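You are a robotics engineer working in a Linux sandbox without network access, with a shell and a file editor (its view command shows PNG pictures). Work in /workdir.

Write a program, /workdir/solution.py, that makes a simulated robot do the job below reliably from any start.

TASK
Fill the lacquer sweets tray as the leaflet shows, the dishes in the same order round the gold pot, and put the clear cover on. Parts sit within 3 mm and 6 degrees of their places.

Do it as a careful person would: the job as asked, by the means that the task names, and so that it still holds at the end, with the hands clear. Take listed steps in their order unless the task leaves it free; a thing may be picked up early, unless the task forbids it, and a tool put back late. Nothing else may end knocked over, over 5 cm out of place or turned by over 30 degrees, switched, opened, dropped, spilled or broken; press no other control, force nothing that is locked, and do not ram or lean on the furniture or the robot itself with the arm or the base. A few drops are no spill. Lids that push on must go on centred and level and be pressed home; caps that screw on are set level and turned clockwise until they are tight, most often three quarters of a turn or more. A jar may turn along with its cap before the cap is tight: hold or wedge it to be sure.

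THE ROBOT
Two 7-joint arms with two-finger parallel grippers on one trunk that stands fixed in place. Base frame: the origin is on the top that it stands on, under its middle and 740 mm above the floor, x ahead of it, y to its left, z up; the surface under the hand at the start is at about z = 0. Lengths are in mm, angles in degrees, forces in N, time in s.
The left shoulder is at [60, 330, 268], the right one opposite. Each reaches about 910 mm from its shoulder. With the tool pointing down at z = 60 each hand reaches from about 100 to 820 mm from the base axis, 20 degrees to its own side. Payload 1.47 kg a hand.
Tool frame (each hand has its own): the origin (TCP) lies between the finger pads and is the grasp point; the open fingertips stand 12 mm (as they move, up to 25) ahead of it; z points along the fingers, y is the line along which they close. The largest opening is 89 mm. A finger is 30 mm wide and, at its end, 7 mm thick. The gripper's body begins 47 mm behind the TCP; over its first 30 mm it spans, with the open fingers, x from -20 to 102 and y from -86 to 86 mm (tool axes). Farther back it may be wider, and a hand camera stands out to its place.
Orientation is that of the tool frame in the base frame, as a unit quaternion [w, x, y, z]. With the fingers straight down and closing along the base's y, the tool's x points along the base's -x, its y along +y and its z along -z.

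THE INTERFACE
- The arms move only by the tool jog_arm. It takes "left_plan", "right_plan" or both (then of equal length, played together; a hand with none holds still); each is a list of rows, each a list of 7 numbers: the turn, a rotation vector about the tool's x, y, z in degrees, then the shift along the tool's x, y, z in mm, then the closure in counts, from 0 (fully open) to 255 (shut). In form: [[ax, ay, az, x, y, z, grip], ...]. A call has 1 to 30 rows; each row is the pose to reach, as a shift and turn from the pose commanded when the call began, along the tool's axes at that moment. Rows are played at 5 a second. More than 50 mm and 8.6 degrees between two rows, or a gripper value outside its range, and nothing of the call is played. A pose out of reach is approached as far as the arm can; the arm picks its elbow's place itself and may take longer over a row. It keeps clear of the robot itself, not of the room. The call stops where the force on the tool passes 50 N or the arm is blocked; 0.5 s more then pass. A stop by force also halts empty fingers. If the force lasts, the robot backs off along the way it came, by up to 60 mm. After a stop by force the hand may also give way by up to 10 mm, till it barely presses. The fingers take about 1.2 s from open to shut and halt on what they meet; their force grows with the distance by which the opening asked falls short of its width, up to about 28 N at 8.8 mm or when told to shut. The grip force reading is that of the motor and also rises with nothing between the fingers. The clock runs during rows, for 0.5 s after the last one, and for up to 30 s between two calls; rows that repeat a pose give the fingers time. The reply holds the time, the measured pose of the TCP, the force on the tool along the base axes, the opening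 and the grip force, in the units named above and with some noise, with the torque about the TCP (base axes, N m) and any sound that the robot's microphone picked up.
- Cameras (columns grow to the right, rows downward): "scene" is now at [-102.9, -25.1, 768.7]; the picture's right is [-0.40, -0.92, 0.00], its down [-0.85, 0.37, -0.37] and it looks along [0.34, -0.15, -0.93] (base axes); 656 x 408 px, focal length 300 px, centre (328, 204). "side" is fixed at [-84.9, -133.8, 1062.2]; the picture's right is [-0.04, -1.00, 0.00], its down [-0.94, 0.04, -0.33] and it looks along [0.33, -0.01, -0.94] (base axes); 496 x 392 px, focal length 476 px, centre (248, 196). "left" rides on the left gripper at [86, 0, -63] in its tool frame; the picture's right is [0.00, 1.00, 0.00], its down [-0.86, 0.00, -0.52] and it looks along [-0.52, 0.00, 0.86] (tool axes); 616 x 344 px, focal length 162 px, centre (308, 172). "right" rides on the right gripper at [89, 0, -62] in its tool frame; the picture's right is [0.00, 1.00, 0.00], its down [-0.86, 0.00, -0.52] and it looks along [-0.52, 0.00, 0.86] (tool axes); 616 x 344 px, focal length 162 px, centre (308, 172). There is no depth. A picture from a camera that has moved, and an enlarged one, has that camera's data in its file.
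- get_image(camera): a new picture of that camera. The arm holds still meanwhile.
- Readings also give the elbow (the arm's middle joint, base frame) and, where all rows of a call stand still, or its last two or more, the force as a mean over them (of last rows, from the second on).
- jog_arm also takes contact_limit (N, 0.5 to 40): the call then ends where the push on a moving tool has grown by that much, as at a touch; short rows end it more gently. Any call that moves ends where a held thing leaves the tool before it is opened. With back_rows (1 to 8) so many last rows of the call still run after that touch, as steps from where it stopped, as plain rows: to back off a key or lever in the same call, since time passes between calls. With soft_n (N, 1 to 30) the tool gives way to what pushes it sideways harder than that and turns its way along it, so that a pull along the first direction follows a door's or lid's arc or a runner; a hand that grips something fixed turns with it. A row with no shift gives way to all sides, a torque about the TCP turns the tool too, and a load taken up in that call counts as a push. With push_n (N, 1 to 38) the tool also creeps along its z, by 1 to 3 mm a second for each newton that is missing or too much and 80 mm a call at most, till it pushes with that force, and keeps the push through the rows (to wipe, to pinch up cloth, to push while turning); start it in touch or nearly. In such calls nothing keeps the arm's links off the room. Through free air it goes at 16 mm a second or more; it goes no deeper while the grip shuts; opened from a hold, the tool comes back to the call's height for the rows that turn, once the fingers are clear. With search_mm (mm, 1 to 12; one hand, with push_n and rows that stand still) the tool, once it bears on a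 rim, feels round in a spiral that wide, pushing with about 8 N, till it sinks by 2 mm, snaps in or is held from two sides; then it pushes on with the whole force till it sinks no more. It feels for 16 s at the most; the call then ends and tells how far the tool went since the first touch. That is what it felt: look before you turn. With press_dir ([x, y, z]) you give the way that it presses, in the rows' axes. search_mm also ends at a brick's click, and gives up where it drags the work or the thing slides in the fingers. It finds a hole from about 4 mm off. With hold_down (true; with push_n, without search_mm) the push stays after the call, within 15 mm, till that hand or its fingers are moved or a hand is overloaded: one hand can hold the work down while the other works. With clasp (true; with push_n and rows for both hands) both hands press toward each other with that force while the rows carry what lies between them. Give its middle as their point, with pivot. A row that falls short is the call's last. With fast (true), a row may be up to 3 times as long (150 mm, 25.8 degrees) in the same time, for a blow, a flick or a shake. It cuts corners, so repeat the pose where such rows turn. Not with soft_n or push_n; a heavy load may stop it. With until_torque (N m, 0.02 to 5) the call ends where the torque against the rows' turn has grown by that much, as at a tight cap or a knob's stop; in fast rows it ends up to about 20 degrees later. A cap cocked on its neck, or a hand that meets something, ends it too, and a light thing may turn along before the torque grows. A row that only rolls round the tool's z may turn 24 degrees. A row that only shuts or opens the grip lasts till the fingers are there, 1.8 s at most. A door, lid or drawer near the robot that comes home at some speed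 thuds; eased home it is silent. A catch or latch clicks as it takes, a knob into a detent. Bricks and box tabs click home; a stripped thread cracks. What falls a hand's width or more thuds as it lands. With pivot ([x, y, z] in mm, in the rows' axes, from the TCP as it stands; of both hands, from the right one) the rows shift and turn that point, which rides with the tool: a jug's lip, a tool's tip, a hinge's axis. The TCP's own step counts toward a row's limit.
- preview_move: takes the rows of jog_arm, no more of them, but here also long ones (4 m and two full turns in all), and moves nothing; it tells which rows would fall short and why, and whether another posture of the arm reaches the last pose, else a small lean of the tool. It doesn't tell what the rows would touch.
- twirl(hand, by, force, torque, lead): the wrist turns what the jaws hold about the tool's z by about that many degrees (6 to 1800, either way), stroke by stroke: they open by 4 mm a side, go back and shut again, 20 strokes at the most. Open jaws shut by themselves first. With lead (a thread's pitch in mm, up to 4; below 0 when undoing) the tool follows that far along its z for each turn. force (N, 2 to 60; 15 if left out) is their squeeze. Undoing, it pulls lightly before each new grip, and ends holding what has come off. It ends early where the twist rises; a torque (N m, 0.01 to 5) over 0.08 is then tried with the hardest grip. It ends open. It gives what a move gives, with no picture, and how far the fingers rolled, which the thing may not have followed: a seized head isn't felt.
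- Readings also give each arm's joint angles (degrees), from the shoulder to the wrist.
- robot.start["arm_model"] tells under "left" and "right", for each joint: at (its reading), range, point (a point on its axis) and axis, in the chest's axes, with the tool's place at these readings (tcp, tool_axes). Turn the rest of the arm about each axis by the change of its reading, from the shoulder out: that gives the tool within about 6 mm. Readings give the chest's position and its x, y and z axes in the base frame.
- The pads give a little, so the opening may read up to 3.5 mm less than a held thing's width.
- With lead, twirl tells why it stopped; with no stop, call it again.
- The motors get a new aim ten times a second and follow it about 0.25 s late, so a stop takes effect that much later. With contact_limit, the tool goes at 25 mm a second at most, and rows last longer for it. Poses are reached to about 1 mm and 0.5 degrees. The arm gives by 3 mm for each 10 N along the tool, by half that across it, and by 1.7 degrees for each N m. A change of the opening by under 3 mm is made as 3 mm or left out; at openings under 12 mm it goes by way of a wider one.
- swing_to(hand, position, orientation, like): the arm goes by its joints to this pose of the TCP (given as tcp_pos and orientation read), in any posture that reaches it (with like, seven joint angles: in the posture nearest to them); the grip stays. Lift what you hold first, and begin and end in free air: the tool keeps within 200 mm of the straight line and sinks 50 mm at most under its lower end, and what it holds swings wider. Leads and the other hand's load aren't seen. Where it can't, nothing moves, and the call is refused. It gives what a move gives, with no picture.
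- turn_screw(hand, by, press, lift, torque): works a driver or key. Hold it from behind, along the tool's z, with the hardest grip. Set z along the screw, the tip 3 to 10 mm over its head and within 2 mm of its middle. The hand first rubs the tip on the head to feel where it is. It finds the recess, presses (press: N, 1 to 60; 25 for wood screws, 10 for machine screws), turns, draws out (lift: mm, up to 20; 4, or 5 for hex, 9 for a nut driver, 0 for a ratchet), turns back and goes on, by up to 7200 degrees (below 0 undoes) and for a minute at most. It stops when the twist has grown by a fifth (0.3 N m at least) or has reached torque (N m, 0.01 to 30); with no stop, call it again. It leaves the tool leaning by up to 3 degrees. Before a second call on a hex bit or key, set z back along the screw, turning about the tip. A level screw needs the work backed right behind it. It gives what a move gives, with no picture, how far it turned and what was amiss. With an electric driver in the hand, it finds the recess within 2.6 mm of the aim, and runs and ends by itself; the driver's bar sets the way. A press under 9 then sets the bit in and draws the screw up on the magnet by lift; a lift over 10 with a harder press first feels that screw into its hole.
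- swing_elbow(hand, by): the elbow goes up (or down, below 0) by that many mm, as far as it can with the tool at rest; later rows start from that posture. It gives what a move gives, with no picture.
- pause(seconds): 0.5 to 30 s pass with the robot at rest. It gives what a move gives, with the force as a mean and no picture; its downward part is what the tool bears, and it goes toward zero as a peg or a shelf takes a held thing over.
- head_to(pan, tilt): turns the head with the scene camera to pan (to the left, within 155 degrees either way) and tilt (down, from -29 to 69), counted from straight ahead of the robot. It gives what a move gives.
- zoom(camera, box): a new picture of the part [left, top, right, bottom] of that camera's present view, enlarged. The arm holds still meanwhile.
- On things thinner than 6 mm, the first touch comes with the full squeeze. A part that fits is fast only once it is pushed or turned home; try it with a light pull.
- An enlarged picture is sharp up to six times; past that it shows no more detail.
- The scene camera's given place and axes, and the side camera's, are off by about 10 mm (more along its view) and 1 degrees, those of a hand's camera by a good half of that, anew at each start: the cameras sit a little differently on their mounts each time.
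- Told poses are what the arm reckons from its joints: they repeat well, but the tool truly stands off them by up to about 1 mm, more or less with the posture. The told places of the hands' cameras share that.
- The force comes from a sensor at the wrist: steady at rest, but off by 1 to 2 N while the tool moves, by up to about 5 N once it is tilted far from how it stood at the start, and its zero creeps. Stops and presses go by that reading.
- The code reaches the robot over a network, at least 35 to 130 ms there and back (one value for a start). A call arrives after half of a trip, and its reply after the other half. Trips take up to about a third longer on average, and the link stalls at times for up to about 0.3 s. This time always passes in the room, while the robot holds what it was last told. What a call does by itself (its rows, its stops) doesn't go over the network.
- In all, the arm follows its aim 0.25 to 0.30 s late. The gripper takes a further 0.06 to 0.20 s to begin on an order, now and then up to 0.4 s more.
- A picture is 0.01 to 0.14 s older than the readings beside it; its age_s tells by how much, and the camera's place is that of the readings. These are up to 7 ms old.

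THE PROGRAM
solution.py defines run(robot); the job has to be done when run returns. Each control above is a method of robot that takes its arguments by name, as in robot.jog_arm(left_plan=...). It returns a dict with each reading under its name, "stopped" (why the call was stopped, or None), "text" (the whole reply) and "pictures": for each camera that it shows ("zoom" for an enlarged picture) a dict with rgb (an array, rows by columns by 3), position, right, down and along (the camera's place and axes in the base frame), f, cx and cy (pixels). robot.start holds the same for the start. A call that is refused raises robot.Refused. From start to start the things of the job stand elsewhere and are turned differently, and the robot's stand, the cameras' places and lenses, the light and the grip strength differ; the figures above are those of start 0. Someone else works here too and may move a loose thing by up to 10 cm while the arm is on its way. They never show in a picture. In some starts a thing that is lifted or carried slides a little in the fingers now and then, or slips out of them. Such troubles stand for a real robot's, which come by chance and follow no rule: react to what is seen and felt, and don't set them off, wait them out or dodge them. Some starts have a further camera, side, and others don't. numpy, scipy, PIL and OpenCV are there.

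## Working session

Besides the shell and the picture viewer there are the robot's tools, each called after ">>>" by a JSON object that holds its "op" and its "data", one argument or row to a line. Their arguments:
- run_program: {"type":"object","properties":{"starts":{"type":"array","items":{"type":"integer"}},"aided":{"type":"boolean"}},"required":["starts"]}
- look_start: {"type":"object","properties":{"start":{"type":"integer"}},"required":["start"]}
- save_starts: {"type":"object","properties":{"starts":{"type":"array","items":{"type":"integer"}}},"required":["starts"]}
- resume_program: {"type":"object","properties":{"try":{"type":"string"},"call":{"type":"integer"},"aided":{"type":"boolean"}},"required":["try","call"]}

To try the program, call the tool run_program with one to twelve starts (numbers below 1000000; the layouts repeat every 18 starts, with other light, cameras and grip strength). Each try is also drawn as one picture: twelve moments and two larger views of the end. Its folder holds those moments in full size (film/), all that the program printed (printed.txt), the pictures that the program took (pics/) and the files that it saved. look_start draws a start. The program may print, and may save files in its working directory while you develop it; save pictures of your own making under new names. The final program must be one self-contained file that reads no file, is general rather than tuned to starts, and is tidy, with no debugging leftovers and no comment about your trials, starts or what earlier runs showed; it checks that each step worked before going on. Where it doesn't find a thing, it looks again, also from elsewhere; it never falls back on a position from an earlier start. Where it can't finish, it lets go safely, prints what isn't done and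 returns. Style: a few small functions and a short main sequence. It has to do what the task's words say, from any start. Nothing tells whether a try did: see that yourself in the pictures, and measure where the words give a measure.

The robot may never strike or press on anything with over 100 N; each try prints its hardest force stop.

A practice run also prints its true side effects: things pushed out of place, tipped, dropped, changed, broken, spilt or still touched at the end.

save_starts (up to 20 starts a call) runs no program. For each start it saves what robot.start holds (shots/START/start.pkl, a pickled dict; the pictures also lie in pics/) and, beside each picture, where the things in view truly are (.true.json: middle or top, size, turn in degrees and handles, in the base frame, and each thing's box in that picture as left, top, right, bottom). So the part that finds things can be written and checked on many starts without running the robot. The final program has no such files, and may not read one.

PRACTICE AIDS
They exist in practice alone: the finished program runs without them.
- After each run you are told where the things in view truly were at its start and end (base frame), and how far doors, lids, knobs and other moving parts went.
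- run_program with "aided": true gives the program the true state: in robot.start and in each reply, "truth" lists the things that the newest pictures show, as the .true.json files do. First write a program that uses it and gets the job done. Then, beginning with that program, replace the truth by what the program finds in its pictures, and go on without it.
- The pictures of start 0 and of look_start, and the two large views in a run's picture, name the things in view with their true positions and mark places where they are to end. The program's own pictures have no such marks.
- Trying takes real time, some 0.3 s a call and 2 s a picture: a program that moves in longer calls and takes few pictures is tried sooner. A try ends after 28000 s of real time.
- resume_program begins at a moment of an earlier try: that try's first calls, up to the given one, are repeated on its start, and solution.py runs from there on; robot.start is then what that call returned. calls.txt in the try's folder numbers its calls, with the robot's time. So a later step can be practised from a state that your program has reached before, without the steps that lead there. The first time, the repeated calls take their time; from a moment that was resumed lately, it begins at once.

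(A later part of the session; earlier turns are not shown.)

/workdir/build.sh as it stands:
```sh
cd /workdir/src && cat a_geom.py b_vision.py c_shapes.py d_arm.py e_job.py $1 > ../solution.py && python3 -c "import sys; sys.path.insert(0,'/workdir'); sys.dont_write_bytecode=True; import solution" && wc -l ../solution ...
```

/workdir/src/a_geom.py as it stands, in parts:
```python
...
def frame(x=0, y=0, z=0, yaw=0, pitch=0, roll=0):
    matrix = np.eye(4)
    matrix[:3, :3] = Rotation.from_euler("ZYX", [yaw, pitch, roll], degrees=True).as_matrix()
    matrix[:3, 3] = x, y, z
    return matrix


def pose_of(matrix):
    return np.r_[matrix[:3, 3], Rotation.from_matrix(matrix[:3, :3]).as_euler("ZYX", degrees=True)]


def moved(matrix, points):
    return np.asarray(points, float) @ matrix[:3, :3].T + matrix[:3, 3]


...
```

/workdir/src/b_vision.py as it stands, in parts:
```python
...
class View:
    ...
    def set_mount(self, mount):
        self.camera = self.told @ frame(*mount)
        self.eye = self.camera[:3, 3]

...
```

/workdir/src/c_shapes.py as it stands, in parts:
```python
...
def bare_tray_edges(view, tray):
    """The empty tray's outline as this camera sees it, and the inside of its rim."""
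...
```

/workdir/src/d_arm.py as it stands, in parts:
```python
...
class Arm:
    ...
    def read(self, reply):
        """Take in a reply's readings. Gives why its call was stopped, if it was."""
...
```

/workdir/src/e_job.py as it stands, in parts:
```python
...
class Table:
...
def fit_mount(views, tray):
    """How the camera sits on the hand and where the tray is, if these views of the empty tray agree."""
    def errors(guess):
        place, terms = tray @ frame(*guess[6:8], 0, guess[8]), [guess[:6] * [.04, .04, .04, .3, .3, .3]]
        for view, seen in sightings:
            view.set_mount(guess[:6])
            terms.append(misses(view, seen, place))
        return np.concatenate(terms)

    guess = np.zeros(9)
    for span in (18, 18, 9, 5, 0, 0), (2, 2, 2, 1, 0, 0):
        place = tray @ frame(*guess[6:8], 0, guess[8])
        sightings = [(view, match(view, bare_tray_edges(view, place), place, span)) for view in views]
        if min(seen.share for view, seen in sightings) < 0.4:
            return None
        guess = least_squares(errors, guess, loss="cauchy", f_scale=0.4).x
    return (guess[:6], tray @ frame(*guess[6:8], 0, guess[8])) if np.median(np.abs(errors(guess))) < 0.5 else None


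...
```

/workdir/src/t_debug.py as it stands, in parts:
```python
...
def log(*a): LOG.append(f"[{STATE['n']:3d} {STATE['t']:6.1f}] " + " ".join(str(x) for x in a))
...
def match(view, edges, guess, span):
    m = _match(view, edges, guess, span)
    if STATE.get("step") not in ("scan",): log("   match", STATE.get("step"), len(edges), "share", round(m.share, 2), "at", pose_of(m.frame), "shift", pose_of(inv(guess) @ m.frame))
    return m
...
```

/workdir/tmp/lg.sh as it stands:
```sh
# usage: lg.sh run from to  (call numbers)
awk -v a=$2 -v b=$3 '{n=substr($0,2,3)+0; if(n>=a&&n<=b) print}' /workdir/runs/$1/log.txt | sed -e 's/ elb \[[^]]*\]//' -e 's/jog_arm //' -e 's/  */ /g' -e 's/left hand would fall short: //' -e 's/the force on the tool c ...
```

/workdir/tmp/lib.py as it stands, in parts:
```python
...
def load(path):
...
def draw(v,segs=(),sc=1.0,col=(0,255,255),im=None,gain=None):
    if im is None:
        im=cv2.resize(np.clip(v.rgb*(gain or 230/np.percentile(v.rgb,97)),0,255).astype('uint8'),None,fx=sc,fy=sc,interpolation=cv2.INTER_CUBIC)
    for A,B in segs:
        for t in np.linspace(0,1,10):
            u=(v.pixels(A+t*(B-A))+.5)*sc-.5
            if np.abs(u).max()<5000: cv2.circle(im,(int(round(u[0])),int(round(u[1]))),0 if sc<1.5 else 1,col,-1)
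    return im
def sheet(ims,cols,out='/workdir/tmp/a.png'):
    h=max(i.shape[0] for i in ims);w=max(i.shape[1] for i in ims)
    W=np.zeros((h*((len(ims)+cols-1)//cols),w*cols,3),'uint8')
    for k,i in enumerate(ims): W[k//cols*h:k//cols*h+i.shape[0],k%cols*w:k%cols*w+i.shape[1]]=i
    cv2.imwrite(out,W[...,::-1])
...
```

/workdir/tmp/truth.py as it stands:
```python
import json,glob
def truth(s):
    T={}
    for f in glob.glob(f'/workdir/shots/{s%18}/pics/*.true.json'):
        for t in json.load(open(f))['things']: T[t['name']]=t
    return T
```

```bash
cd /workdir/tmp && cat > k1.py <<'E'
from lib import *
V=load('/workdir/runs/017_start9/log.pkl')
vs=[v for v in V if v.tag=='calibrate'][4:8]
tray=frame(327.5,-222.5,0,5.1); ims=[]
for v in vs:
    v.set_mount([4,1.9,8.4,-1.2,.7,.8]); im=draw(v,moved(tray,bare_tray_edges(v,tray)),sc=1.6); ims.append(im[:,150:-150])
sheet(ims,2)
E
python3 k1.py; grep -h " mount " ../runs/01[67]*/log.txt | cut -c13-
```

```text
    mount [ 7.2  0.2 -6.8 -0.3  0.2  0.1] [ 384.  -267.7    0.    -1.4    0.     0. ]
    mount [ 3.4 -3.8  5.  -0.1  0.2  0.1] [ 384.1 -267.4    0.    -1.5    0.     0. ]
    mount [ 1.8 -1.1 -5.3  0.5 -0.5  0.4] [ 267.4 -108.3    0.    29.2    0.     0. ]
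    mount [-1.5 -2.7 -6.2  0.4 -0.1  0.2] [ 267.4 -108.3    0.    29.7    0.     0. ]
    mount [ 8.2  0.  -6.6  0.3 -0.2  0. ] [ 384.1 -267.9    0.    -2.     0.     0. ]
    mount [ 2.9 -4.   4.8 -0.2  0.3  0.1] [ 384.2 -267.5    0.    -1.4    0.     0. ]
    mount [ 6.2  6.   6.3 -0.4 -0.3 -0.1] [ 334.8 -108.1    0.    34.5    0.     0. ]
    mount [-6.3  7.6  4.6  0.8 -0.3  0. ] [ 334.8 -108.1    0.    33.8    0.     0. ]
    mount [ 1.6  3.3 -3.6 -0.3  0.3 -0.5] [ 259.8 -257.6    0.    40.4    0.     0. ]
    mount [-4.3 -0.4 -6.2 -0.5 -0.2  0.9] [ 259.6 -258.2    0.    40.4    0.     0. ]
    mount [ 4.9 -0.6 11.1 -0.6 -0.   0.2] [ 319.9 -174.1    0.    39.6    0.     0. ]
    mount [-2.1 -0.2 -1.8 -0.  -0.2  0. ] [ 320.2 -173.8    0.    39.4    0.     0. ]
    mount [ 4.2 -1.7  3.1  0.2 -0.3  0.4] [ 323.  -270.     0.     5.7    0.     0. ]
    mount [ 2.   4.1  1.7  0.1 -0.4  0.4] [ 321.9 -270.1    0.     5.6    0.     0. ]
    mount [-0.8 -1.9 -7.8  0.2 -0.3 -0.3] [ 327.2 -224.     0.     3.4    0.     0. ]
    mount [ 4.   1.9  8.4 -1.2  0.7  0.8] [ 327.5 -222.5    0.     5.1    0.     0. ]
```

View /workdir/tmp/a.png

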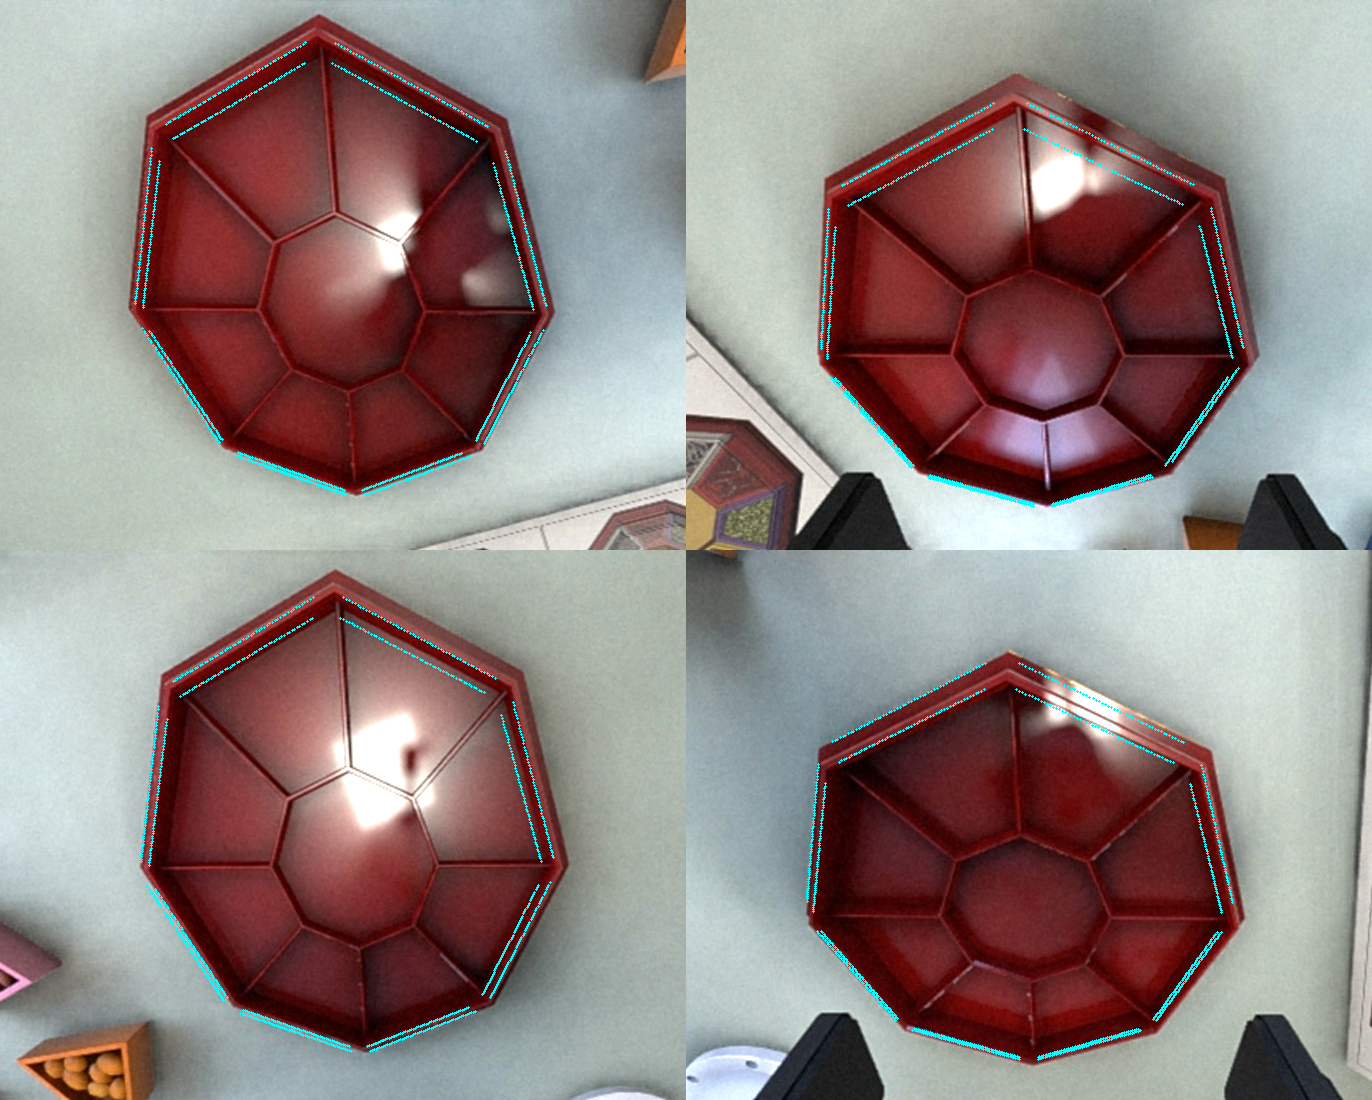

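```bash
cd /workdir && python3 - <<'E'
p='src/e_job.py'; s=open(p).read()
s=s.replace('''    for span in (18, 18, 9, 5, 0, 0), (2, 2, 2, 1, 0, 0):
''','''    for span in SPANS:
''').replace('''        if min(seen.share for view, seen in sightings) < 0.4:
            return None
''','')
s=s.replace("if np.median(np.abs(errors(guess))) < 0.5 else None","if AGREE(sightings, errors(guess)) else None")
open('tmp/e_test.py','w').write(s)
E
cd tmp && cat > k2.py <<'E'
from lib import *
exec(open('e_test.py').read())
S=[]
for r in sorted(glob.glob('/workdir/runs/01[67]*')):
    V=[v for v in load(r+'/log.pkl') if v.tag=='calibrate']
    for i in (0,4): S.append((r[-10:],V[i:i+4],V[i].tray))
info=[]
def AGREE(si,e): info[:]=min(s.share for v,s in si),np.mean([s.share for v,s in si]),np.median(np.abs(e)); return True
ref=[]
SPANS=[(20,20,20,4,0,0),(12,12,12,3,0,0),(4,4,4,2,0,0),(2,2,2,1,0,0)]
for n,vs,tray in S:
    for v in vs: v.set_mount(np.zeros(6)); v.told0=v.told.copy()
    m,t=fit_mount(vs,tray); ref.append((m,t)); print(n,m,pose_of(t)[[0,1,3]],np.array(info))
for SPANS in [(18,18,9,5,0,0),(2,2,2,1,0,0)],[(20,20,20,4,0,0),(12,12,12,3,0,0),(2,2,2,1,0,0)],[(24,24,24,4,0,0),(12,12,12,3,0,0),(5,5,5,2,0,0),(2,2,2,1,0,0)]:
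  rng=np.random.default_rng(1); R=[]; t0=time.time()
  for (n,vs,tray),(m,t) in zip(S,ref):
    for j in range(3):
        err=rng.normal(size=6)*[7,7,12,.8,.8,.8]
        for v in vs: v.told=v.told0@frame(*m)@inv(frame(*err)); v.set_mount(np.zeros(6))
        m2,t2=fit_mount(vs,t@frame(*rng.normal(size=2)*6,0,rng.normal()*1.5))
        R.append([norm(m2[:3]-err[:3]),norm(m2[3:]-err[3:]),*info])
  R=np.array(R); bad=(R[:,0]>1.5)|(R[:,1]>.6); print(SPANS,'bad',bad.sum(),'of',len(R),'good info min',R[~bad,2:4].min(0),R[~bad,4].max(),time.time()-t0); print(R[bad][:12])
E
python3 k2.py
```

```text
016_start2 [ 7.08  0.26 -6.8  -0.28  0.19  0.11] [ 384.   -267.75   -1.31] [0.79 0.86 0.23]
016_start2 [ 3.4  -3.86  5.   -0.1   0.16  0.11] [ 384.05 -267.44   -1.51] [0.71 0.85 0.15]
016_start4 [ 1.73 -1.16 -5.3   0.48 -0.46  0.38] [ 267.43 -108.35   29.25] [0.76 0.86 0.11]
016_start4 [-1.42 -2.7  -6.16  0.43 -0.14  0.23] [ 267.42 -108.34   29.7 ] [0.72 0.85 0.08]
017_start2 [ 8.19 -0.02 -6.64  0.29 -0.17  0.02] [ 384.07 -267.85   -1.99] [0.76 0.84 0.23]
017_start2 [ 2.92 -3.95  4.84 -0.16  0.26  0.1 ] [ 384.21 -267.45   -1.4 ] [0.71 0.84 0.16]
017_start5 [ 6.25  6.06  6.34 -0.4  -0.32 -0.12] [ 334.8  -108.14   34.46] [0.76 0.86 0.17]
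017_start5 [-6.39  7.68  4.6   0.78 -0.27  0.05] [ 334.85 -108.08   33.81] [0.79 0.89 0.19]
017_start6 [ 1.73  3.36 -3.63 -0.24  0.29 -0.5 ] [ 259.77 -257.54   40.37] [0.74 0.85 0.17]
017_start6 [-4.34 -0.39 -6.19 -0.46 -0.16  0.94] [ 259.55 -258.17   40.45] [0.77 0.89 0.11]
017_start7 [ 5.04 -0.61 11.17 -0.57 -0.04  0.16] [ 319.95 -174.1    39.61] [0.78 0.89 0.13]
017_start7 [-2.24 -0.11 -1.81 -0.06 -0.21  0.04] [ 320.19 -173.85   39.47] [0.74 0.88 0.17]
017_start8 [ 4.06 -1.69  3.09  0.19 -0.29  0.43] [ 322.96 -270.04    5.73] [0.75 0.87 0.17]
017_start8 [ 2.02  4.04  1.7   0.08 -0.39  0.39] [ 321.93 -270.11    5.61] [0.76 0.86 0.14]
017_start9 [-0.81 -1.83 -7.76  0.19 -0.28 -0.33] [ 327.23 -224.      3.4 ] [0.79 0.89 0.14]
017_start9 [ 3.28 -1.96 14.54 -0.45 -0.08 -0.23] [ 326.75 -224.09    3.9 ] [0.75 0.84 0.16]
[(18, 18, 9, 5, 0, 0), (2, 2, 2, 1, 0, 0)] bad 16 of 48 good info min [0.71 0.83] 0.23605764589769773 24.115846633911133
[[21.43  5.31  0.54  0.61  0.42]
 [10.87  3.89  0.48  0.6   0.37]
 [ 7.85  2.21  0.59  0.63  0.28]
 [17.83  5.51  0.41  0.63  0.45]
 [17.05  6.64  0.39  0.61  0.32]
 [ 8.58  1.63  0.66  0.82  0.32]
 [12.34  1.83  0.61  0.67  0.37]
 [20.07  2.5   0.45  0.56  0.26]
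 [ 2.29  0.53  0.76  0.88  0.15]
 [18.23  2.16  0.43  0.54  0.34]
 [14.96  1.96  0.42  0.49  0.34]
 [ 7.73  1.89  0.48  0.56  0.29]]
[(20, 20, 20, 4, 0, 0), (12, 12, 12, 3, 0, 0), (2, 2, 2, 1, 0, 0)] bad 4 of 48 good info min [0.71 0.83] 0.23109118737161286 36.77178907394409
[[ 2.25  0.54  0.76  0.88  0.15]
 [18.12  9.09  0.57  0.63  0.37]
 [ 3.43  0.67  0.76  0.85  0.17]
 [ 3.42  0.68  0.76  0.85  0.18]]
[(24, 24, 24, 4, 0, 0), (12, 12, 12, 3, 0, 0), (5, 5, 5, 2, 0, 0), (2, 2, 2, 1, 0, 0)] bad 2 of 48 good info min [0.71 0.83] 0.230787503737205 46.20174241065979
[[3.43 0.69 0.75 0.85 0.18]
 [3.41 0.67 0.75 0.85 0.18]]
```

```bash
cd /workdir && python3 - <<'E'
p='src/e_job.py'; s=open(p).read()
s=s.replace('''    for span in (18, 18, 9, 5, 0, 0), (2, 2, 2, 1, 0, 0):
        place = tray @ frame(*guess[6:8], 0, guess[8])
        sightings = [(view, match(view, bare_tray_edges(view, place), place, span)) for view in views]
        if min(seen.share for view, seen in sightings) < 0.4:
            return None
        guess = least_squares(errors, guess, loss="cauchy", f_scale=0.4).x
    return (guess[:6], tray @ frame(*guess[6:8], 0, guess[8])) if np.median(np.abs(errors(guess))) < 0.5 else None
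''','''    for shift, turn in (24, 4), (12, 3), (5, 2), (2, 1):
        place, span = tray @ frame(*guess[6:8], 0, guess[8]), (shift, shift, shift, turn, 0, 0)
        sightings = [(view, match(view, bare_tray_edges(view, place), place, span)) for view in views]
        guess = least_squares(errors, guess, loss="cauchy", f_scale=0.4).x
    if np.mean([seen.share for view, seen in sightings]) > 0.7 and np.median(np.abs(errors(guess))) < 0.4:
        return guess[:6], tray @ frame(*guess[6:8], 0, guess[8])
''')
open(p,'w').write(s)
E
F='grep -E TROUBLE|plan.[lr]|stopped|hunt|LOCATED|hold|match.(approach|in_seat|in_hand)'; C(){ sed -e 's/ elb \[[^]]*\]//' -e 's/  */ /g' -e 's/J \[[^]]*\]//' | cut -c1-170; }; sed -n '/plan pot/,$p' runs/017_start9/log.txt | $F | C | head -32; echo; sed -n '/plan pink/,/plan blue/p' runs/017_start2/log.txt | $F | C | head -40
```

```text
[413 776.7] plan left 20 tilts 0 0 from [621.8 242.8 0. 34.8 -0. 0. ] to [ 329.2 -225.5 6. -39.4 -0. 0. ]
[415 783.1] match approach 65 share 0.52 at [621. 246.5 0. 33.8 -0. 0. ] shift [ 1.5 3.5 0. -1. -0. 0. ]
[415 783.1] TROUBLE in approach it is not where it was
[415 783.1] TROUBLE in move it is not where it was
[423 801.7] hunt [ 622.6 249.7 2.1 -101.7 -2. -2.1] tilt 3 score 0.23 open [0.08, 0.15, -0.07, 0.13]
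[423 801.7] LOCATED pot
[432 822.7] plan left 20 tilts 0 0 from [625.7 249.3 0. 35.5 0. 0. ] to [ 329.2 -225.5 6. -39.4 -0. 0. ]
[434 829.2] match approach 65 share 0.62 at [620.8 246. 0. 34.9 -0. 0. ] shift [-5.9 0.1 0. -0.7 -0. 0. ]
[438 836.0] match in_hand 46 share 0.65 at [ 618.7 247.1 63.5 -100.7 2.5 1.9] shift [-1. -2.1 1.6 -0.9 2.5 1.9]
[438 836.0] hold [ 0.8 -2.2 60.1 -134. -2.5 -1.9]
[441 843.9] match in_hand 47 share 0.83 at [ 324.1 -224.7 153.1 -175.4 1.6 0.1] shift [ 4.3 -1.5 7.3 -0.9 1.4 0.1]
[441 843.9] hold [ 4.3 -0.3 52.5 -133.1 -3.8 -2.1]
[443 845.6] match in_hand 47 share 0.83 at [ 331.1 -228.1 108.7 -172.9 -3. -1.6] shift [ 0.2 -0.3 0.9 0.8 0.8 0.5]
[443 845.6] hold [ 4.5 -0.4 51.6 -133.9 -4.6 -2.5]
[445 847.4] match in_hand 46 share 0.74 at [ 330.1 -230.4 104.1 -173.3 -5.2 -3. ] shift [-0.3 -0. -1. -0.8 -0.6 -0.4]
[445 847.4] hold [ 4.5 -0.6 52.6 -133.2 -4. -2.1]
[447 851.3] jog_arm left 15 tcp [329.3, -229.3, 74.0] w 20.9 F [0.1, -0.1, -0.9]  stopped in row 11 (left hand): the force on the tool changed by as much as was asked; th
[448 852.3] jog_arm left 6 tcp [329.7, -229.3, 73.8] w 20.9 F [0.2, 0.5, -0.6]  stopped in row 2 (left hand): the force on the tool changed by as much as was asked; the c
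[449 853.3] jog_arm left 6 tcp [329.2, -229.2, 73.6] w 20.9 F [-0.3, 0.9, 0.0]  stopped in row 2 (left hand): the force on the tool changed by as much as was asked; the c
[451 854.7] match in_hand 46 share 0.78 at [ 329.9 -230.8 138.4 -171.7 -4.1 -2. ] shift [0.7 0.2 0.3 0.6 0.1 0.1]
[451 854.7] hold [ 4.7 0.1 52.3 -133.8 -4.2 -2.2]
[453 855.9] match in_hand 46 share 0.76 at [ 329.8 -229.7 104.2 -172.9 -4.5 -2.4] shift [-0.6 0.3 -0.2 -0.5 -0.2 -0.3]
[453 855.9] hold [ 4.1 -0.2 52.6 -133.2 -3.9 -1.9]
[455 859.6] jog_arm left 15 tcp [329.9, -230.0, 75.0] w 20.9 F [0.1, 0.5, -1.0]  stopped in row 11 (left hand): the force on the tool changed by as much as was asked; the
[456 860.6] jog_arm left 6 tcp [329.8, -230.1, 75.1] w 20.9 F [0.0, 0.6, -0.2]  stopped in row 2 (left hand): the force on the tool changed by as much as was asked; the c
[457 861.6] jog_arm left 7 tcp [329.4, -230.1, 75.1] w 20.9 F [0.5, 0.0, -0.8]  stopped in row 2 (left hand): the force on the tool changed by as much as was asked; the c
[459 863.0] match in_hand 47 share 0.83 at [ 329.8 -230. 138. -172.2 -3.7 -1.5] shift [ 0.2 -0.6 0.4 0.1 0.1 0.2]
[459 863.0] hold [ 4.7 -0.4 52.1 -133.3 -4. -2.1]
[461 864.2] match in_hand 46 share 0.74 at [ 328.9 -229.9 105.1 -172.1 -4.5 -1.8] shift [ 0.3 0.4 -0.2 0. -0.3 0.2]
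[461 864.2] hold [ 4.6 0.1 52.3 -133.4 -3.8 -2.3]
[463 868.0] jog_arm left 15 tcp [330.2, -229.7, 74.8] w 20.9 F [0.0, 0.8, -0.3]  stopped in row 11 (left hand): the force on the tool changed by as much as was asked; the
[464 869.0] jog_arm left 7 tcp [330.1, -229.8, 74.5] w 20.9 F [0.0, 0.6, -0.4]  stopped in row 2 (left hand): the force on the tool changed by as much as was asked; the c

[191 373.1] plan right 0 tilts 0 0 from [ 90.1 -158.5 -0. 19.9 -0. 0. ] to [ 313.5 -266.6 6. 177.8 0. -0. ]
[193 378.0] match approach 40 share 1.0 at [ 91.1 -159.2 -0. 19.3 -0. 0. ] shift [ 0.8 -0.9 -0. -0.7 0. 0. ]
[197 385.7] match in_hand 40 share 1.0 at [ 92. -159.1 44.9 108.7 0.2 0.5] shift [-0.3 -0.6 -0.1 -0.6 -0. 0.6]
[197 385.7] hold [-0.6 0.3 45.5 90.6 0. -0.6]
[199 389.2] jog_arm right 30 tcp [224.2, -159.9, 130.1] w 44.0 F [0.2, 0.2, 0.1]  stopped in row 6 (right hand): the held thing left the tool; the commanded pose is now t
[199 389.2] TROUBLE in seat the right arm did not get to its goal: stopped in row 6 (right hand): the held thing left the tool; the commanded pose is now the measured one
[201 392.8] TROUBLE in move the right arm did not get to its goal: stopped in row 6 (right hand): the held thing left the tool; the commanded pose is now the measured one
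[210 414.6] hunt [ 136.1 -158.4 1. 19. -2.1 0.1] tilt 2 score 0.66 open [0.6, 0.4, 0.42, 0.61]
[210 414.6] LOCATED pink dish [ 135.9 -158.3 0. 18.5 0. 0. ] tilt 0
[213 425.0] plan right 4 tilts 0 0 from [ 135.9 -158.3 0. 18.5 0. 0. ] to [ 310.8 -266.6 6. 177.8 0. -0. ]
[215 431.3] match approach 40 share 1.0 at [ 135.2 -159.5 -0. 18.5 0. -0. ] shift [-1. -0.9 -0. 0. 0. -0. ]
[217 433.4] TROUBLE in pick the fingers met something
[219 436.6] TROUBLE in move the fingers met something
[227 453.3] hunt [ 136.2 -158.6 1.3 18.8 -2.3 -0.8] tilt 2 score 0.66 open [0.6, 0.41, 0.42, 0.61]
[227 453.3] LOCATED pink dish [ 135.8 -158.4 0. 18.7 0. 0. ] tilt 0
[230 463.0] plan right 1 tilts 12 12 from [ 135.8 -158.4 0. 18.7 0. 0. ] to [ 310.7 -266.4 6. 178.1 0. -0. ]
[232 468.7] match approach 40 share 1.0 at [ 136.5 -159.8 -0. 18.8 -0. -0. ] shift [ 0.2 -1.6 -0. 0.1 -0. -0. ]
[236 475.8] match in_hand 40 share 1.0 at [ 136.2 -155.7 47.7 108.2 12.2 0.2] shift [ 0.1 -0.4 -1.2 -0.5 0.3 0.2]
[236 475.8] hold [-0.4 4.8 49.2 90.5 11.7 -0. ]
[238 478.0] jog_arm right 30 tcp [135.0, -155.2, 132.8] w 44.0 F [0.1, 0.3, 0.0]  stopped in row 1 (right hand): the held thing left the tool; the commanded pose is now t
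[238 478.0] TROUBLE in seat the right arm did not get to its goal: stopped in row 1 (right hand): the held thing left the tool; the commanded pose is now the measured one
[240 481.6] TROUBLE in move the right arm did not get to its goal: stopped in row 1 (right hand): the held thing left the tool; the commanded pose is now the measured one
[249 504.3] hunt [ 163.9 -157.1 27. -58.5 90. -40.3] tilt 90 score 0.67 open [0.13, 0.35, 0.23, -0.07]
[249 504.3] LOCATED pink dish [ 163.6 -156.9 27.3 97.7 89.9 114.9] tilt 90
[261 531.8] plan left 49 tilts 0 55 from [ 163.6 -156.9 27.3 97.7 89.9 114.9] to [ 300. -44. 15.5 -120. 35. 0. ]
[263 538.9] match approach 21 share 1.0 at [ 163.6 -158.7 25.3 9.7 89.5 26. ] shift [ 2. -1.8 0.6 0.1 -0.5 -1. ]
[267 545.8] match in_hand 21 share 1.0 at [ 180.8 -163.6 57.2 75.2 -0. -0.7] shift [ 0.1 -0.3 -0.2 1.2 0.3 -0.3]
[267 545.8] hold [-31.2 -0.1 17.7 90.3 -1.2 -89.7]
[283 583.6] hunt [ 302.8 -39.8 0.5 -120.4 -0.5 -1. ] tilt 1 score 0.67 open [0.6, 0.59, 0.65, 0.55]
[283 583.6] LOCATED pink dish [ 303.1 -39.5 0. -120.6 0. 0. ] tilt 0
[286 593.5] plan left 0 tilts 0 0 from [ 303.1 -39.5 0. -120.6 0. 0. ] to [ 312.1 -266. 6. 178.4 0. -0. ]
[288 596.4] match approach 40 share 1.0 at [ 303.2 -39.5 -0. -120.5 -0. -0. ] shift [-0. 0.1 -0. 0.1 -0. -0. ]
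[292 603.7] match in_hand 40 share 0.98 at [303. -39.6 45.1 -30.5 0.3 0.1] shift [-0.5 0.1 -0.1 -0.4 0.4 0.6]
[292 603.7] hold [ 0.1 0.5 45.5 90.4 -0.4 -0.6]
[295 608.8] match in_hand 40 share 0.92 at [ 310.7 -266.8 130.5 -91.6 -0.4 -0.2] shift [-0.1 0. -0. 0. -0.3 0.1]
[295 608.8] hold [ 0.2 0.6 45.5 90.4 -0.2 -0.7]
[297 609.8] match in_hand 40 share 0.92 at [ 313. -265.8 100. -91.7 -0.1 -0.2] shift [-0.2 -0.4 -0.7 -0. 0.1 -0. ]
[297 609.8] hold [-0.3 0.8 46.2 90.4 -0.3 -0.7]
[303 618.1] match in_seat 32 share 1.0 at [ 312.4 -264.1 4.9 178.2 0.3 -1.3] shift [-0.2 -1.4 -1.1 -0.1 0.3 -1.3]
```

```bash
cd /workdir && sh tmp/lg.sh 017_start2 213 219 260; grep -h -i "refus" runs/017*/log.txt | cut -c1-200 | head
```

```text
[213 425.0] preview right every row is in reach
[213 425.0] plan right 4 tilts 0 0 from [ 135.9 -158.3 0. 18.5 0. 0. ] to [ 310.8 -266.6 6. 177.8 0. -0. ]
[213 425.0] >> approach pink dish
[214 431.3] right 25 tcp [136.4, -158.4, 129.4] w 66.0 F [0.5, 0.0, 0.3] J [52, -63, 18, 176, 17, 66, 124] 
[215 431.3] look 61
[215 431.3] match approach 40 share 1.0 at [ 135.2 -159.5 -0. 18.5 0. -0. ] shift [-1. -0.9 -0. 0. 0. -0. ]
[215 431.3] >> pick pink dish
[216 432.2] right 1 tcp [135.2, -159.5, 91.1] w 66.0 F [-0.2, 0.1, 0.4] J [53, -57, 20, 181, 20, 56, 124] 
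[217 433.4] right 16 tcp [135.5, -158.4, 88.0] w 66.0 F [0.0, 0.3, 0.2] J [51, -57, 24, 181, 24, 56, 122] right hand out of reach, approached as far as the arm can: row 3 (row 3: the arm would meet the robot's body; short by 6.0 mm and 0.0 degrees)
[217 433.4] TROUBLE in pick the fingers met something
[217 433.4] >> put_back
[218 435.0] right 3 tcp [135.5, -158.5, 87.9] w 76.0 F [-0.1, 0.4, 0.2] J [51, -57, 24, 181, 24, 56, 122] 
[219 436.6] right 5 tcp [135.4, -158.7, 173.4] w 76.0 F [-0.1, 0.3, 0.1] J [46, -66, 18, 170, 17, 76, 121] 
[219 436.6] TROUBLE in move the fingers met something
[219 436.6] >> find_again pink dish
```

```bash
cd /workdir && sed -i 's/the fingers met something/the hand does not get down to it/' src/e_job.py && sh build.sh t_debug.py; cat > tmp/judge.py <<'E'
# paste-free check: reads the program's own log only
E
ls runs/017_start9
```

```text
1133 ../solution.py
calls.txt
film
film.png
log.pkl
log.txt
pics
printed.txt
solution.py
```

>>> {"op": "run_program", "data": {
  "starts": [9,10,11,12,13,14]
}}

```text
start 9: the program ran to its end; ended at 472 s after 256 calls; force stops 0; side effects: none; picture: runs/018_start9/film.png
truly, at the start (base frame, mm): lacquer sweets tray middle [327.0, -225.0, 13.0], turned 49.0 degrees; red date dish middle [372.0, 224.0, 18.0], turned -118.0 degrees; white melon seed dish middle [147.0, 208.0, 18.0], turned 97.0 degrees; green pumpkin seed dish middle [527.0, 75.0, 18.0], turned -81.0 degrees; orange kumquat dish middle [261.0, -13.0, 18.0], turned -9.0 degrees; blue lotus seed dish middle [121.0, 32.0, 18.0], turned -124.0 degrees; pink peanut dish middle [355.0, 13.0, 18.0], turned -173.0 degrees; yellow walnut dish middle [253.0, 117.0, 18.0], turned 169.0 degrees; purple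 raisin dish middle [431.0, 117.0, 18.0], turned -171.0 degrees; gold candy pot middle [623.0, 248.0, 28.0], turned 123.0 degrees; clear cover middle [201.0, -528.0, 37.0], turned -165.0 degrees; leaflet middle [598.0, -217.0, 133.0], turned -90.0 degrees; battery candle middle [380.0, 335.0, 37.0], turned 90.0 degrees
truly, at the end (base frame, mm): lacquer sweets tray middle [327.0, -225.0, 13.0], turned 49.0 degrees; red date dish middle [331.0, -296.0, 24.0], turned -86.0 degrees; white melon seed dish middle [381.0, -271.0, 24.0], turned -41.0 degrees; green pumpkin seed dish middle [398.0, -220.0, 24.0], turned 4.0 degrees; orange kumquat dish middle [373.0, -170.0, 24.0], turned 49.0 degrees; blue lotus seed dish middle [322.0, -153.0, 24.0], turned 94.0 degrees; pink peanut dish middle [272.0, -178.0, 24.0], turned 139.0 degrees; yellow walnut dish middle [255.0, -230.0, 24.0], turned -176.0 degrees; purple raisin dish middle [280.0, -279.0, 24.0], turned -131.0 degrees; gold candy pot middle [327.0, -224.0, 34.0], turned 49.0 degrees; clear cover middle [327.0, -225.0, 53.0], turned -86.0 degrees; lantern base middle [330.0, 700.0, 76.0], turned -90.0 degrees; brass thumb nut middle [260.0, 550.0, 9.0], turned 90.0 degrees; brass thumb nut middle [260.0, 485.0, 9.0], turned 90.0 degrees; lantern roof middle [405.0, 480.0, 30.0], turned -95.0 degrees; leaflet middle [614.0, 680.0, 133.0], turned -90.0 degrees
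sim 472.1 calls 256 cpu 13 relays 0

start 10: the program ran to its end; ended at 538 s after 280 calls; force stops 0; side effects: none; picture: runs/018_start10/film.png
truly, at the start (base frame, mm): lacquer sweets tray middle [357.0, -264.0, 13.0], turned -91.0 degrees; red date dish middle [467.0, 172.0, 18.0], turned -49.0 degrees; white melon seed dish middle [117.0, -89.0, 18.0], turned 51.0 degrees; green pumpkin seed dish middle [495.0, 36.0, 18.0], turned -166.0 degrees; orange kumquat dish middle [247.0, -8.0, 18.0], turned 152.0 degrees; blue lotus seed dish middle [473.0, -86.0, 18.0], turned -2.0 degrees; pink peanut dish middle [385.0, -73.0, 18.0], turned 179.0 degrees; yellow walnut dish middle [242.0, 155.0, 18.0], turned 97.0 degrees; purple raisin dish middle [394.0, 31.0, 18.0], turned 21.0 degrees; gold candy pot middle [636.0, 54.0, 28.0], turned 50.0 degrees; clear cover middle [208.0, -567.0, 37.0], turned -74.0 degrees; leaflet middle [614.0, -265.0, 133.0], turned -90.0 degrees; battery candle middle [380.0, 235.0, 37.0], turned 90.0 degrees
truly, at the end (base frame, mm): lacquer sweets tray middle [357.0, -264.0, 13.0], turned -91.0 degrees; red date dish middle [409.0, -215.0, 24.0], turned 44.0 degrees; white melon seed dish middle [359.0, -194.0, 24.0], turned 89.0 degrees; green pumpkin seed dish middle [308.0, -212.0, 24.0], turned 134.0 degrees; orange kumquat dish middle [285.0, -264.0, 24.0], turned 179.0 degrees; blue lotus seed dish middle [306.0, -314.0, 24.0], turned -136.0 degrees; pink peanut dish middle [356.0, -336.0, 24.0], turned -91.0 degrees; yellow walnut dish middle [407.0, -317.0, 24.0], turned -46.0 degrees; purple raisin dish middle [429.0, -267.0, 24.0], turned -1.0 degrees; gold candy pot middle [357.0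, -264.0, 34.0], turned 179.0 degrees; clear cover middle [358.0, -265.0, 53.0], turned 134.0 degrees; lantern base middle [330.0, 600.0, 76.0], turned -90.0 degrees; brass thumb nut middle [260.0, 450.0, 9.0], turned 90.0 degrees; leaflet middle [614.0, 580.0, 133.0], turned -90.0 degrees; brass thumb nut middle [260.0, 385.0, 9.0], turned 90.0 degrees; lantern roof middle [405.0, 380.0, 30.0], turned -95.0 degrees
The orange dish: the right arm did not get to its goal: stopped in row 5 (right hand): the held thing left the tool; the commanded pose is now the measured one. Looking for it again.
sim 538.3 calls 280 cpu 16 relays 0

start 11: the program ran to its end; ended at 687 s after 352 calls; force stops 0; side effects: none; picture: runs/018_start11/film.png
truly, at the start (base frame, mm): lacquer sweets tray middle [296.0, -255.0, 13.0], turned -21.0 degrees; red date dish middle [306.0, 156.0, 18.0], turned 63.0 degrees; white melon seed dish middle [114.0, 165.0, 18.0], turned -98.0 degrees; green pumpkin seed dish middle [559.0, 249.0, 18.0], turned -94.0 degrees; orange kumquat dish middle [198.0, -49.0, 18.0], turned 8.0 degrees; blue lotus seed dish middle [376.0, -46.0, 18.0], turned -138.0 degrees; pink peanut dish middle [493.0, 40.0, 18.0], turned 104.0 degrees; yellow walnut dish middle [101.0, -5.0, 18.0], turned 170.0 degrees; purple raisin dish middle [192.0, 53.0, 18.0], turned 2.0 degrees; gold candy pot middle [482.0, 150.0, 28.0], turned -81.0 degrees; clear cover middle [178.0, -581.0, 37.0], turned 122.0 degrees; leaflet middle [555.0, -234.0, 133.0], turned -92.0 degrees
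truly, at the end (base frame, mm): lacquer sweets tray middle [296.0, -256.0, 13.0], turned -21.0 degrees; red date dish middle [363.0, -282.0, 24.0], turned -21.0 degrees; white melon seed dish middle [362.0, -227.0, 24.0], turned 24.0 degrees; green pumpkin seed dish middle [321.0, -189.0, 24.0], turned 69.0 degrees; orange kumquat dish middle [267.0, -191.0, 24.0], turned 114.0 degrees; blue lotus seed dish middle [229.0, -231.0, 24.0], turned 159.0 degrees; pink peanut dish middle [230.0, -286.0, 24.0], turned -156.0 degrees; yellow walnut dish middle [271.0, -324.0, 24.0], turned -111.0 degrees; purple raisin dish middle [326.0, -322.0, 24.0], turned -66.0 degrees; gold candy pot middle [297.0, -256.0, 34.0], turned -111.0 degrees; clear cover middle [297.0, -256.0, 53.0], turned -21.0 degrees; lantern base middle [280.0, 650.0, 76.0], turned -90.0 degrees; leaflet middle [564.0, 630.0, 133.0], turned -90.0 degrees; brass thumb nut middle [210.0, 500.0, 9.0], turned 90.0 degrees; yellow lantern pane middle [337.0, 870.0, 67.0], turned -90.0 degrees; red lantern pane middle [277.0, 870.0, 67.0], turned -90.0 degrees
The orange dish: it is not between the fingers. Looking for it again.
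sim 687.1 calls 352 cpu 22 relays 1

start 12: the program ran to its end; ended at 558 s after 287 calls; force stops 0; side effects: none; picture: runs/018_start12/film.png
truly, at the start (base frame, mm): lacquer sweets tray middle [356.0, -197.0, 13.0], turned 166.0 degrees; red date dish middle [401.0, 228.0, 18.0], turned 166.0 degrees; white melon seed dish middle [275.0, 193.0, 18.0], turned -82.0 degrees; green pumpkin seed dish middle [117.0, 169.0, 18.0], turned -123.0 degrees; orange kumquat dish middle [181.0, 8.0, 18.0], turned -67.0 degrees; blue lotus seed dish middle [434.0, 12.0, 18.0], turned -14.0 degrees; pink peanut dish middle [335.0, -1.0, 18.0], turned -159.0 degrees; yellow walnut dish middle [250.0, 106.0, 18.0], turned -178.0 degrees; purple raisin dish middle [365.0, 127.0, 18.0], turned -4.0 degrees; gold candy pot middle [516.0, 198.0, 28.0], turned -128.0 degrees; clear cover middle [333.0, -468.0, 37.0], turned -88.0 degrees; leaflet middle [603.0, -146.0, 133.0], turned -89.0 degrees; battery candle middle [380.0, 335.0, 37.0], turned 90.0 degrees
truly, at the end (base frame, mm): lacquer sweets tray middle [356.0, -198.0, 13.0], turned 166.0 degrees; red date dish middle [372.0, -128.0, 24.0], turned 76.0 degrees; white melon seed dish middle [319.0, -137.0, 24.0], turned 121.0 degrees; green pumpkin seed dish middle [286.0, -181.0, 24.0], turned 166.0 degrees; orange kumquat dish middle [295.0, -236.0, 24.0], turned -149.0 degrees; blue lotus seed dish middle [339.0, -268.0, 24.0], turned -104.0 degrees; pink peanut dish middle [394.0, -260.0, 24.0], turned -59.0 degrees; yellow walnut dish middle [426.0, -215.0, 24.0], turned -13.0 degrees; purple raisin dish middle [417.0, -161.0, 24.0], turned 31.0 degrees; gold candy pot middle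 [356.0, -198.0, 34.0], turned -148.0 degrees; clear cover middle [356.0, -198.0, 53.0], turned 76.0 degrees; lantern base middle [330.0, 700.0, 76.0], turned -90.0 degrees; brass thumb nut middle [260.0, 550.0, 9.0], turned 90.0 degrees; brass thumb nut middle [260.0, 485.0, 9.0], turned 90.0 degrees; lantern roof middle [405.0, 480.0, 30.0], turned -95.0 degrees; leaflet middle [613.0, 680.0, 133.0], turned -90.0 degrees
The cover: the right arm did not get to its goal: stopped in row 5 (right hand): the held thing left the tool; the commanded pose is now the measured one. Looking for it again.
sim 558.4 calls 287 cpu 17 relays 0

start 13: the program ran to its end; ended at 670 s after 341 calls; force stops 0; side effects: none; picture: runs/018_start13/film.png
truly, at the start (base frame, mm): lacquer sweets tray middle [259.0, -197.0, 13.0], turned 165.0 degrees; red date dish middle [500.0, 118.0, 18.0], turned -125.0 degrees; white melon seed dish middle [250.0, 191.0, 18.0], turned 3.0 degrees; green pumpkin seed dish middle [236.0, 48.0, 18.0], turned 69.0 degrees; orange kumquat dish middle [357.0, 101.0, 18.0], turned 0.0 degrees; blue lotus seed dish middle [456.0, -15.0, 18.0], turned 8.0 degrees; pink peanut dish middle [374.0, -8.0, 18.0], turned -176.0 degrees; yellow walnut dish middle [111.0, 150.0, 18.0], turned 53.0 degrees; purple raisin dish middle [390.0, 208.0, 18.0], turned 80.0 degrees; gold candy pot middle [526.0, 268.0, 28.0], turned -53.0 degrees; clear cover middle [235.0, -514.0, 37.0], turned 97.0 degrees; leaflet middle [604.0, -173.0, 133.0], turned -91.0 degrees; battery candle middle [380.0, 335.0, 37.0], turned 90.0 degrees; brass thumb nut middle [260.0, 355.0, 9.0], turned 90.0 degrees
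truly, at the end (base frame, mm): lacquer sweets tray middle [258.0, -196.0, 13.0], turned 165.0 degrees; red date dish middle [189.0, -178.0, 24.0], turned 165.0 degrees; white melon seed dish middle [197.0, -232.0, 24.0], turned -150.0 degrees; green pumpkin seed dish middle [241.0, -265.0, 24.0], turned -105.0 degrees; orange kumquat dish middle [295.0, -258.0, 24.0], turned -60.0 degrees; blue lotus seed dish middle [328.0, -215.0, 24.0], turned -15.0 degrees; pink peanut dish middle [321.0, -160.0, 24.0], turned 30.0 degrees; yellow walnut dish middle [278.0, -126.0, 24.0], turned 75.0 degrees; purple raisin dish middle [222.0, -134.0, 24.0], turned 121.0 degrees; gold candy pot middle [259.0, -197.0, 34.0], turned -150.0 degrees; clear cover middle [259.0, -196.0, 53.0], turned 120.0 degrees; lantern base middle [330.0, 700.0, 76.0], turned -90.0 degrees; brass thumb nut middle [260.0, 550.0, 9.0], turned 90.0 degrees; brass thumb nut middle [260.0, 485.0, 9.0], turned 90.0 degrees; lantern roof middle [405.0, 480.0, 30.0], turned -95.0 degrees; leaflet middle [613.0, 680.0, 133.0], turned -90.0 degrees
The purple dish: it does not go into its seat. Looking for it again.
sim 669.8 calls 341 cpu 18 relays 0

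start 14: the program ran to its end; ended at 526 s after 267 calls; force stops 0; side effects: none; picture: runs/018_start14/film.png
truly, at the start (base frame, mm): lacquer sweets tray middle [314.0, -198.0, 13.0], turned -96.0 degrees; red date dish middle [400.0, 248.0, 18.0], turned -157.0 degrees; white melon seed dish middle [145.0, 213.0, 18.0], turned -132.0 degrees; green pumpkin seed dish middle [576.0, 131.0, 18.0], turned -112.0 degrees; orange kumquat dish middle [274.0, -15.0, 18.0], turned 8.0 degrees; blue lotus seed dish middle [447.0, 51.0, 18.0], turned 11.0 degrees; pink peanut dish middle [360.0, 28.0, 18.0], turned 173.0 degrees; yellow walnut dish middle [163.0, 17.0, 18.0], turned 66.0 degrees; purple raisin dish middle [387.0, 145.0, 18.0], turned -101.0 degrees; gold candy pot middle [538.0, 228.0, 28.0], turned -2.0 degrees; clear cover middle [378.0, -458.0, 37.0], turned -91.0 degrees; leaflet middle [614.0, -165.0, 133.0], turned -90.0 degrees; battery candle middle [380.0, 335.0, 37.0], turned 90.0 degrees; brass thumb nut middle [260.0, 355.0, 9.0], turned 90.0 degrees
truly, at the end (base frame, mm): lacquer sweets tray middle [314.0, -197.0, 13.0], turned -96.0 degrees; red date dish middle [258.0, -243.0, 24.0], turned -141.0 degrees; white melon seed dish middle [306.0, -269.0, 24.0], turned -97.0 degrees; green pumpkin seed dish middle [359.0, -254.0, 24.0], turned -51.0 degrees; orange kumquat dish middle [386.0, -206.0, 24.0], turned -6.0 degrees; blue lotus seed dish middle [371.0, -153.0, 24.0], turned 39.0 degrees; pink peanut dish middle [322.0, -126.0, 24.0], turned 83.0 degrees; yellow walnut dish middle [269.0, -142.0, 24.0], turned 128.0 degrees; purple raisin dish middle [242.0, -189.0, 24.0], turned 173.0 degrees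; gold candy pot middle [315.0, -197.0, 34.0], turned -51.0 degrees; clear cover middle [315.0, -197.0, 53.0], turned -96.0 degrees; lantern base middle [330.0, 700.0, 76.0], turned -90.0 degrees; brass thumb nut middle [260.0, 550.0, 9.0], turned 90.0 degrees; brass thumb nut middle [260.0, 485.0, 9.0], turned 90.0 degrees; lantern roof middle [405.0, 480.0, 30.0], turned -95.0 degrees; leaflet middle [613.0, 680.0, 133.0], turned -90.0 degrees
sim 526.0 calls 267 cpu 13 relays 0
```

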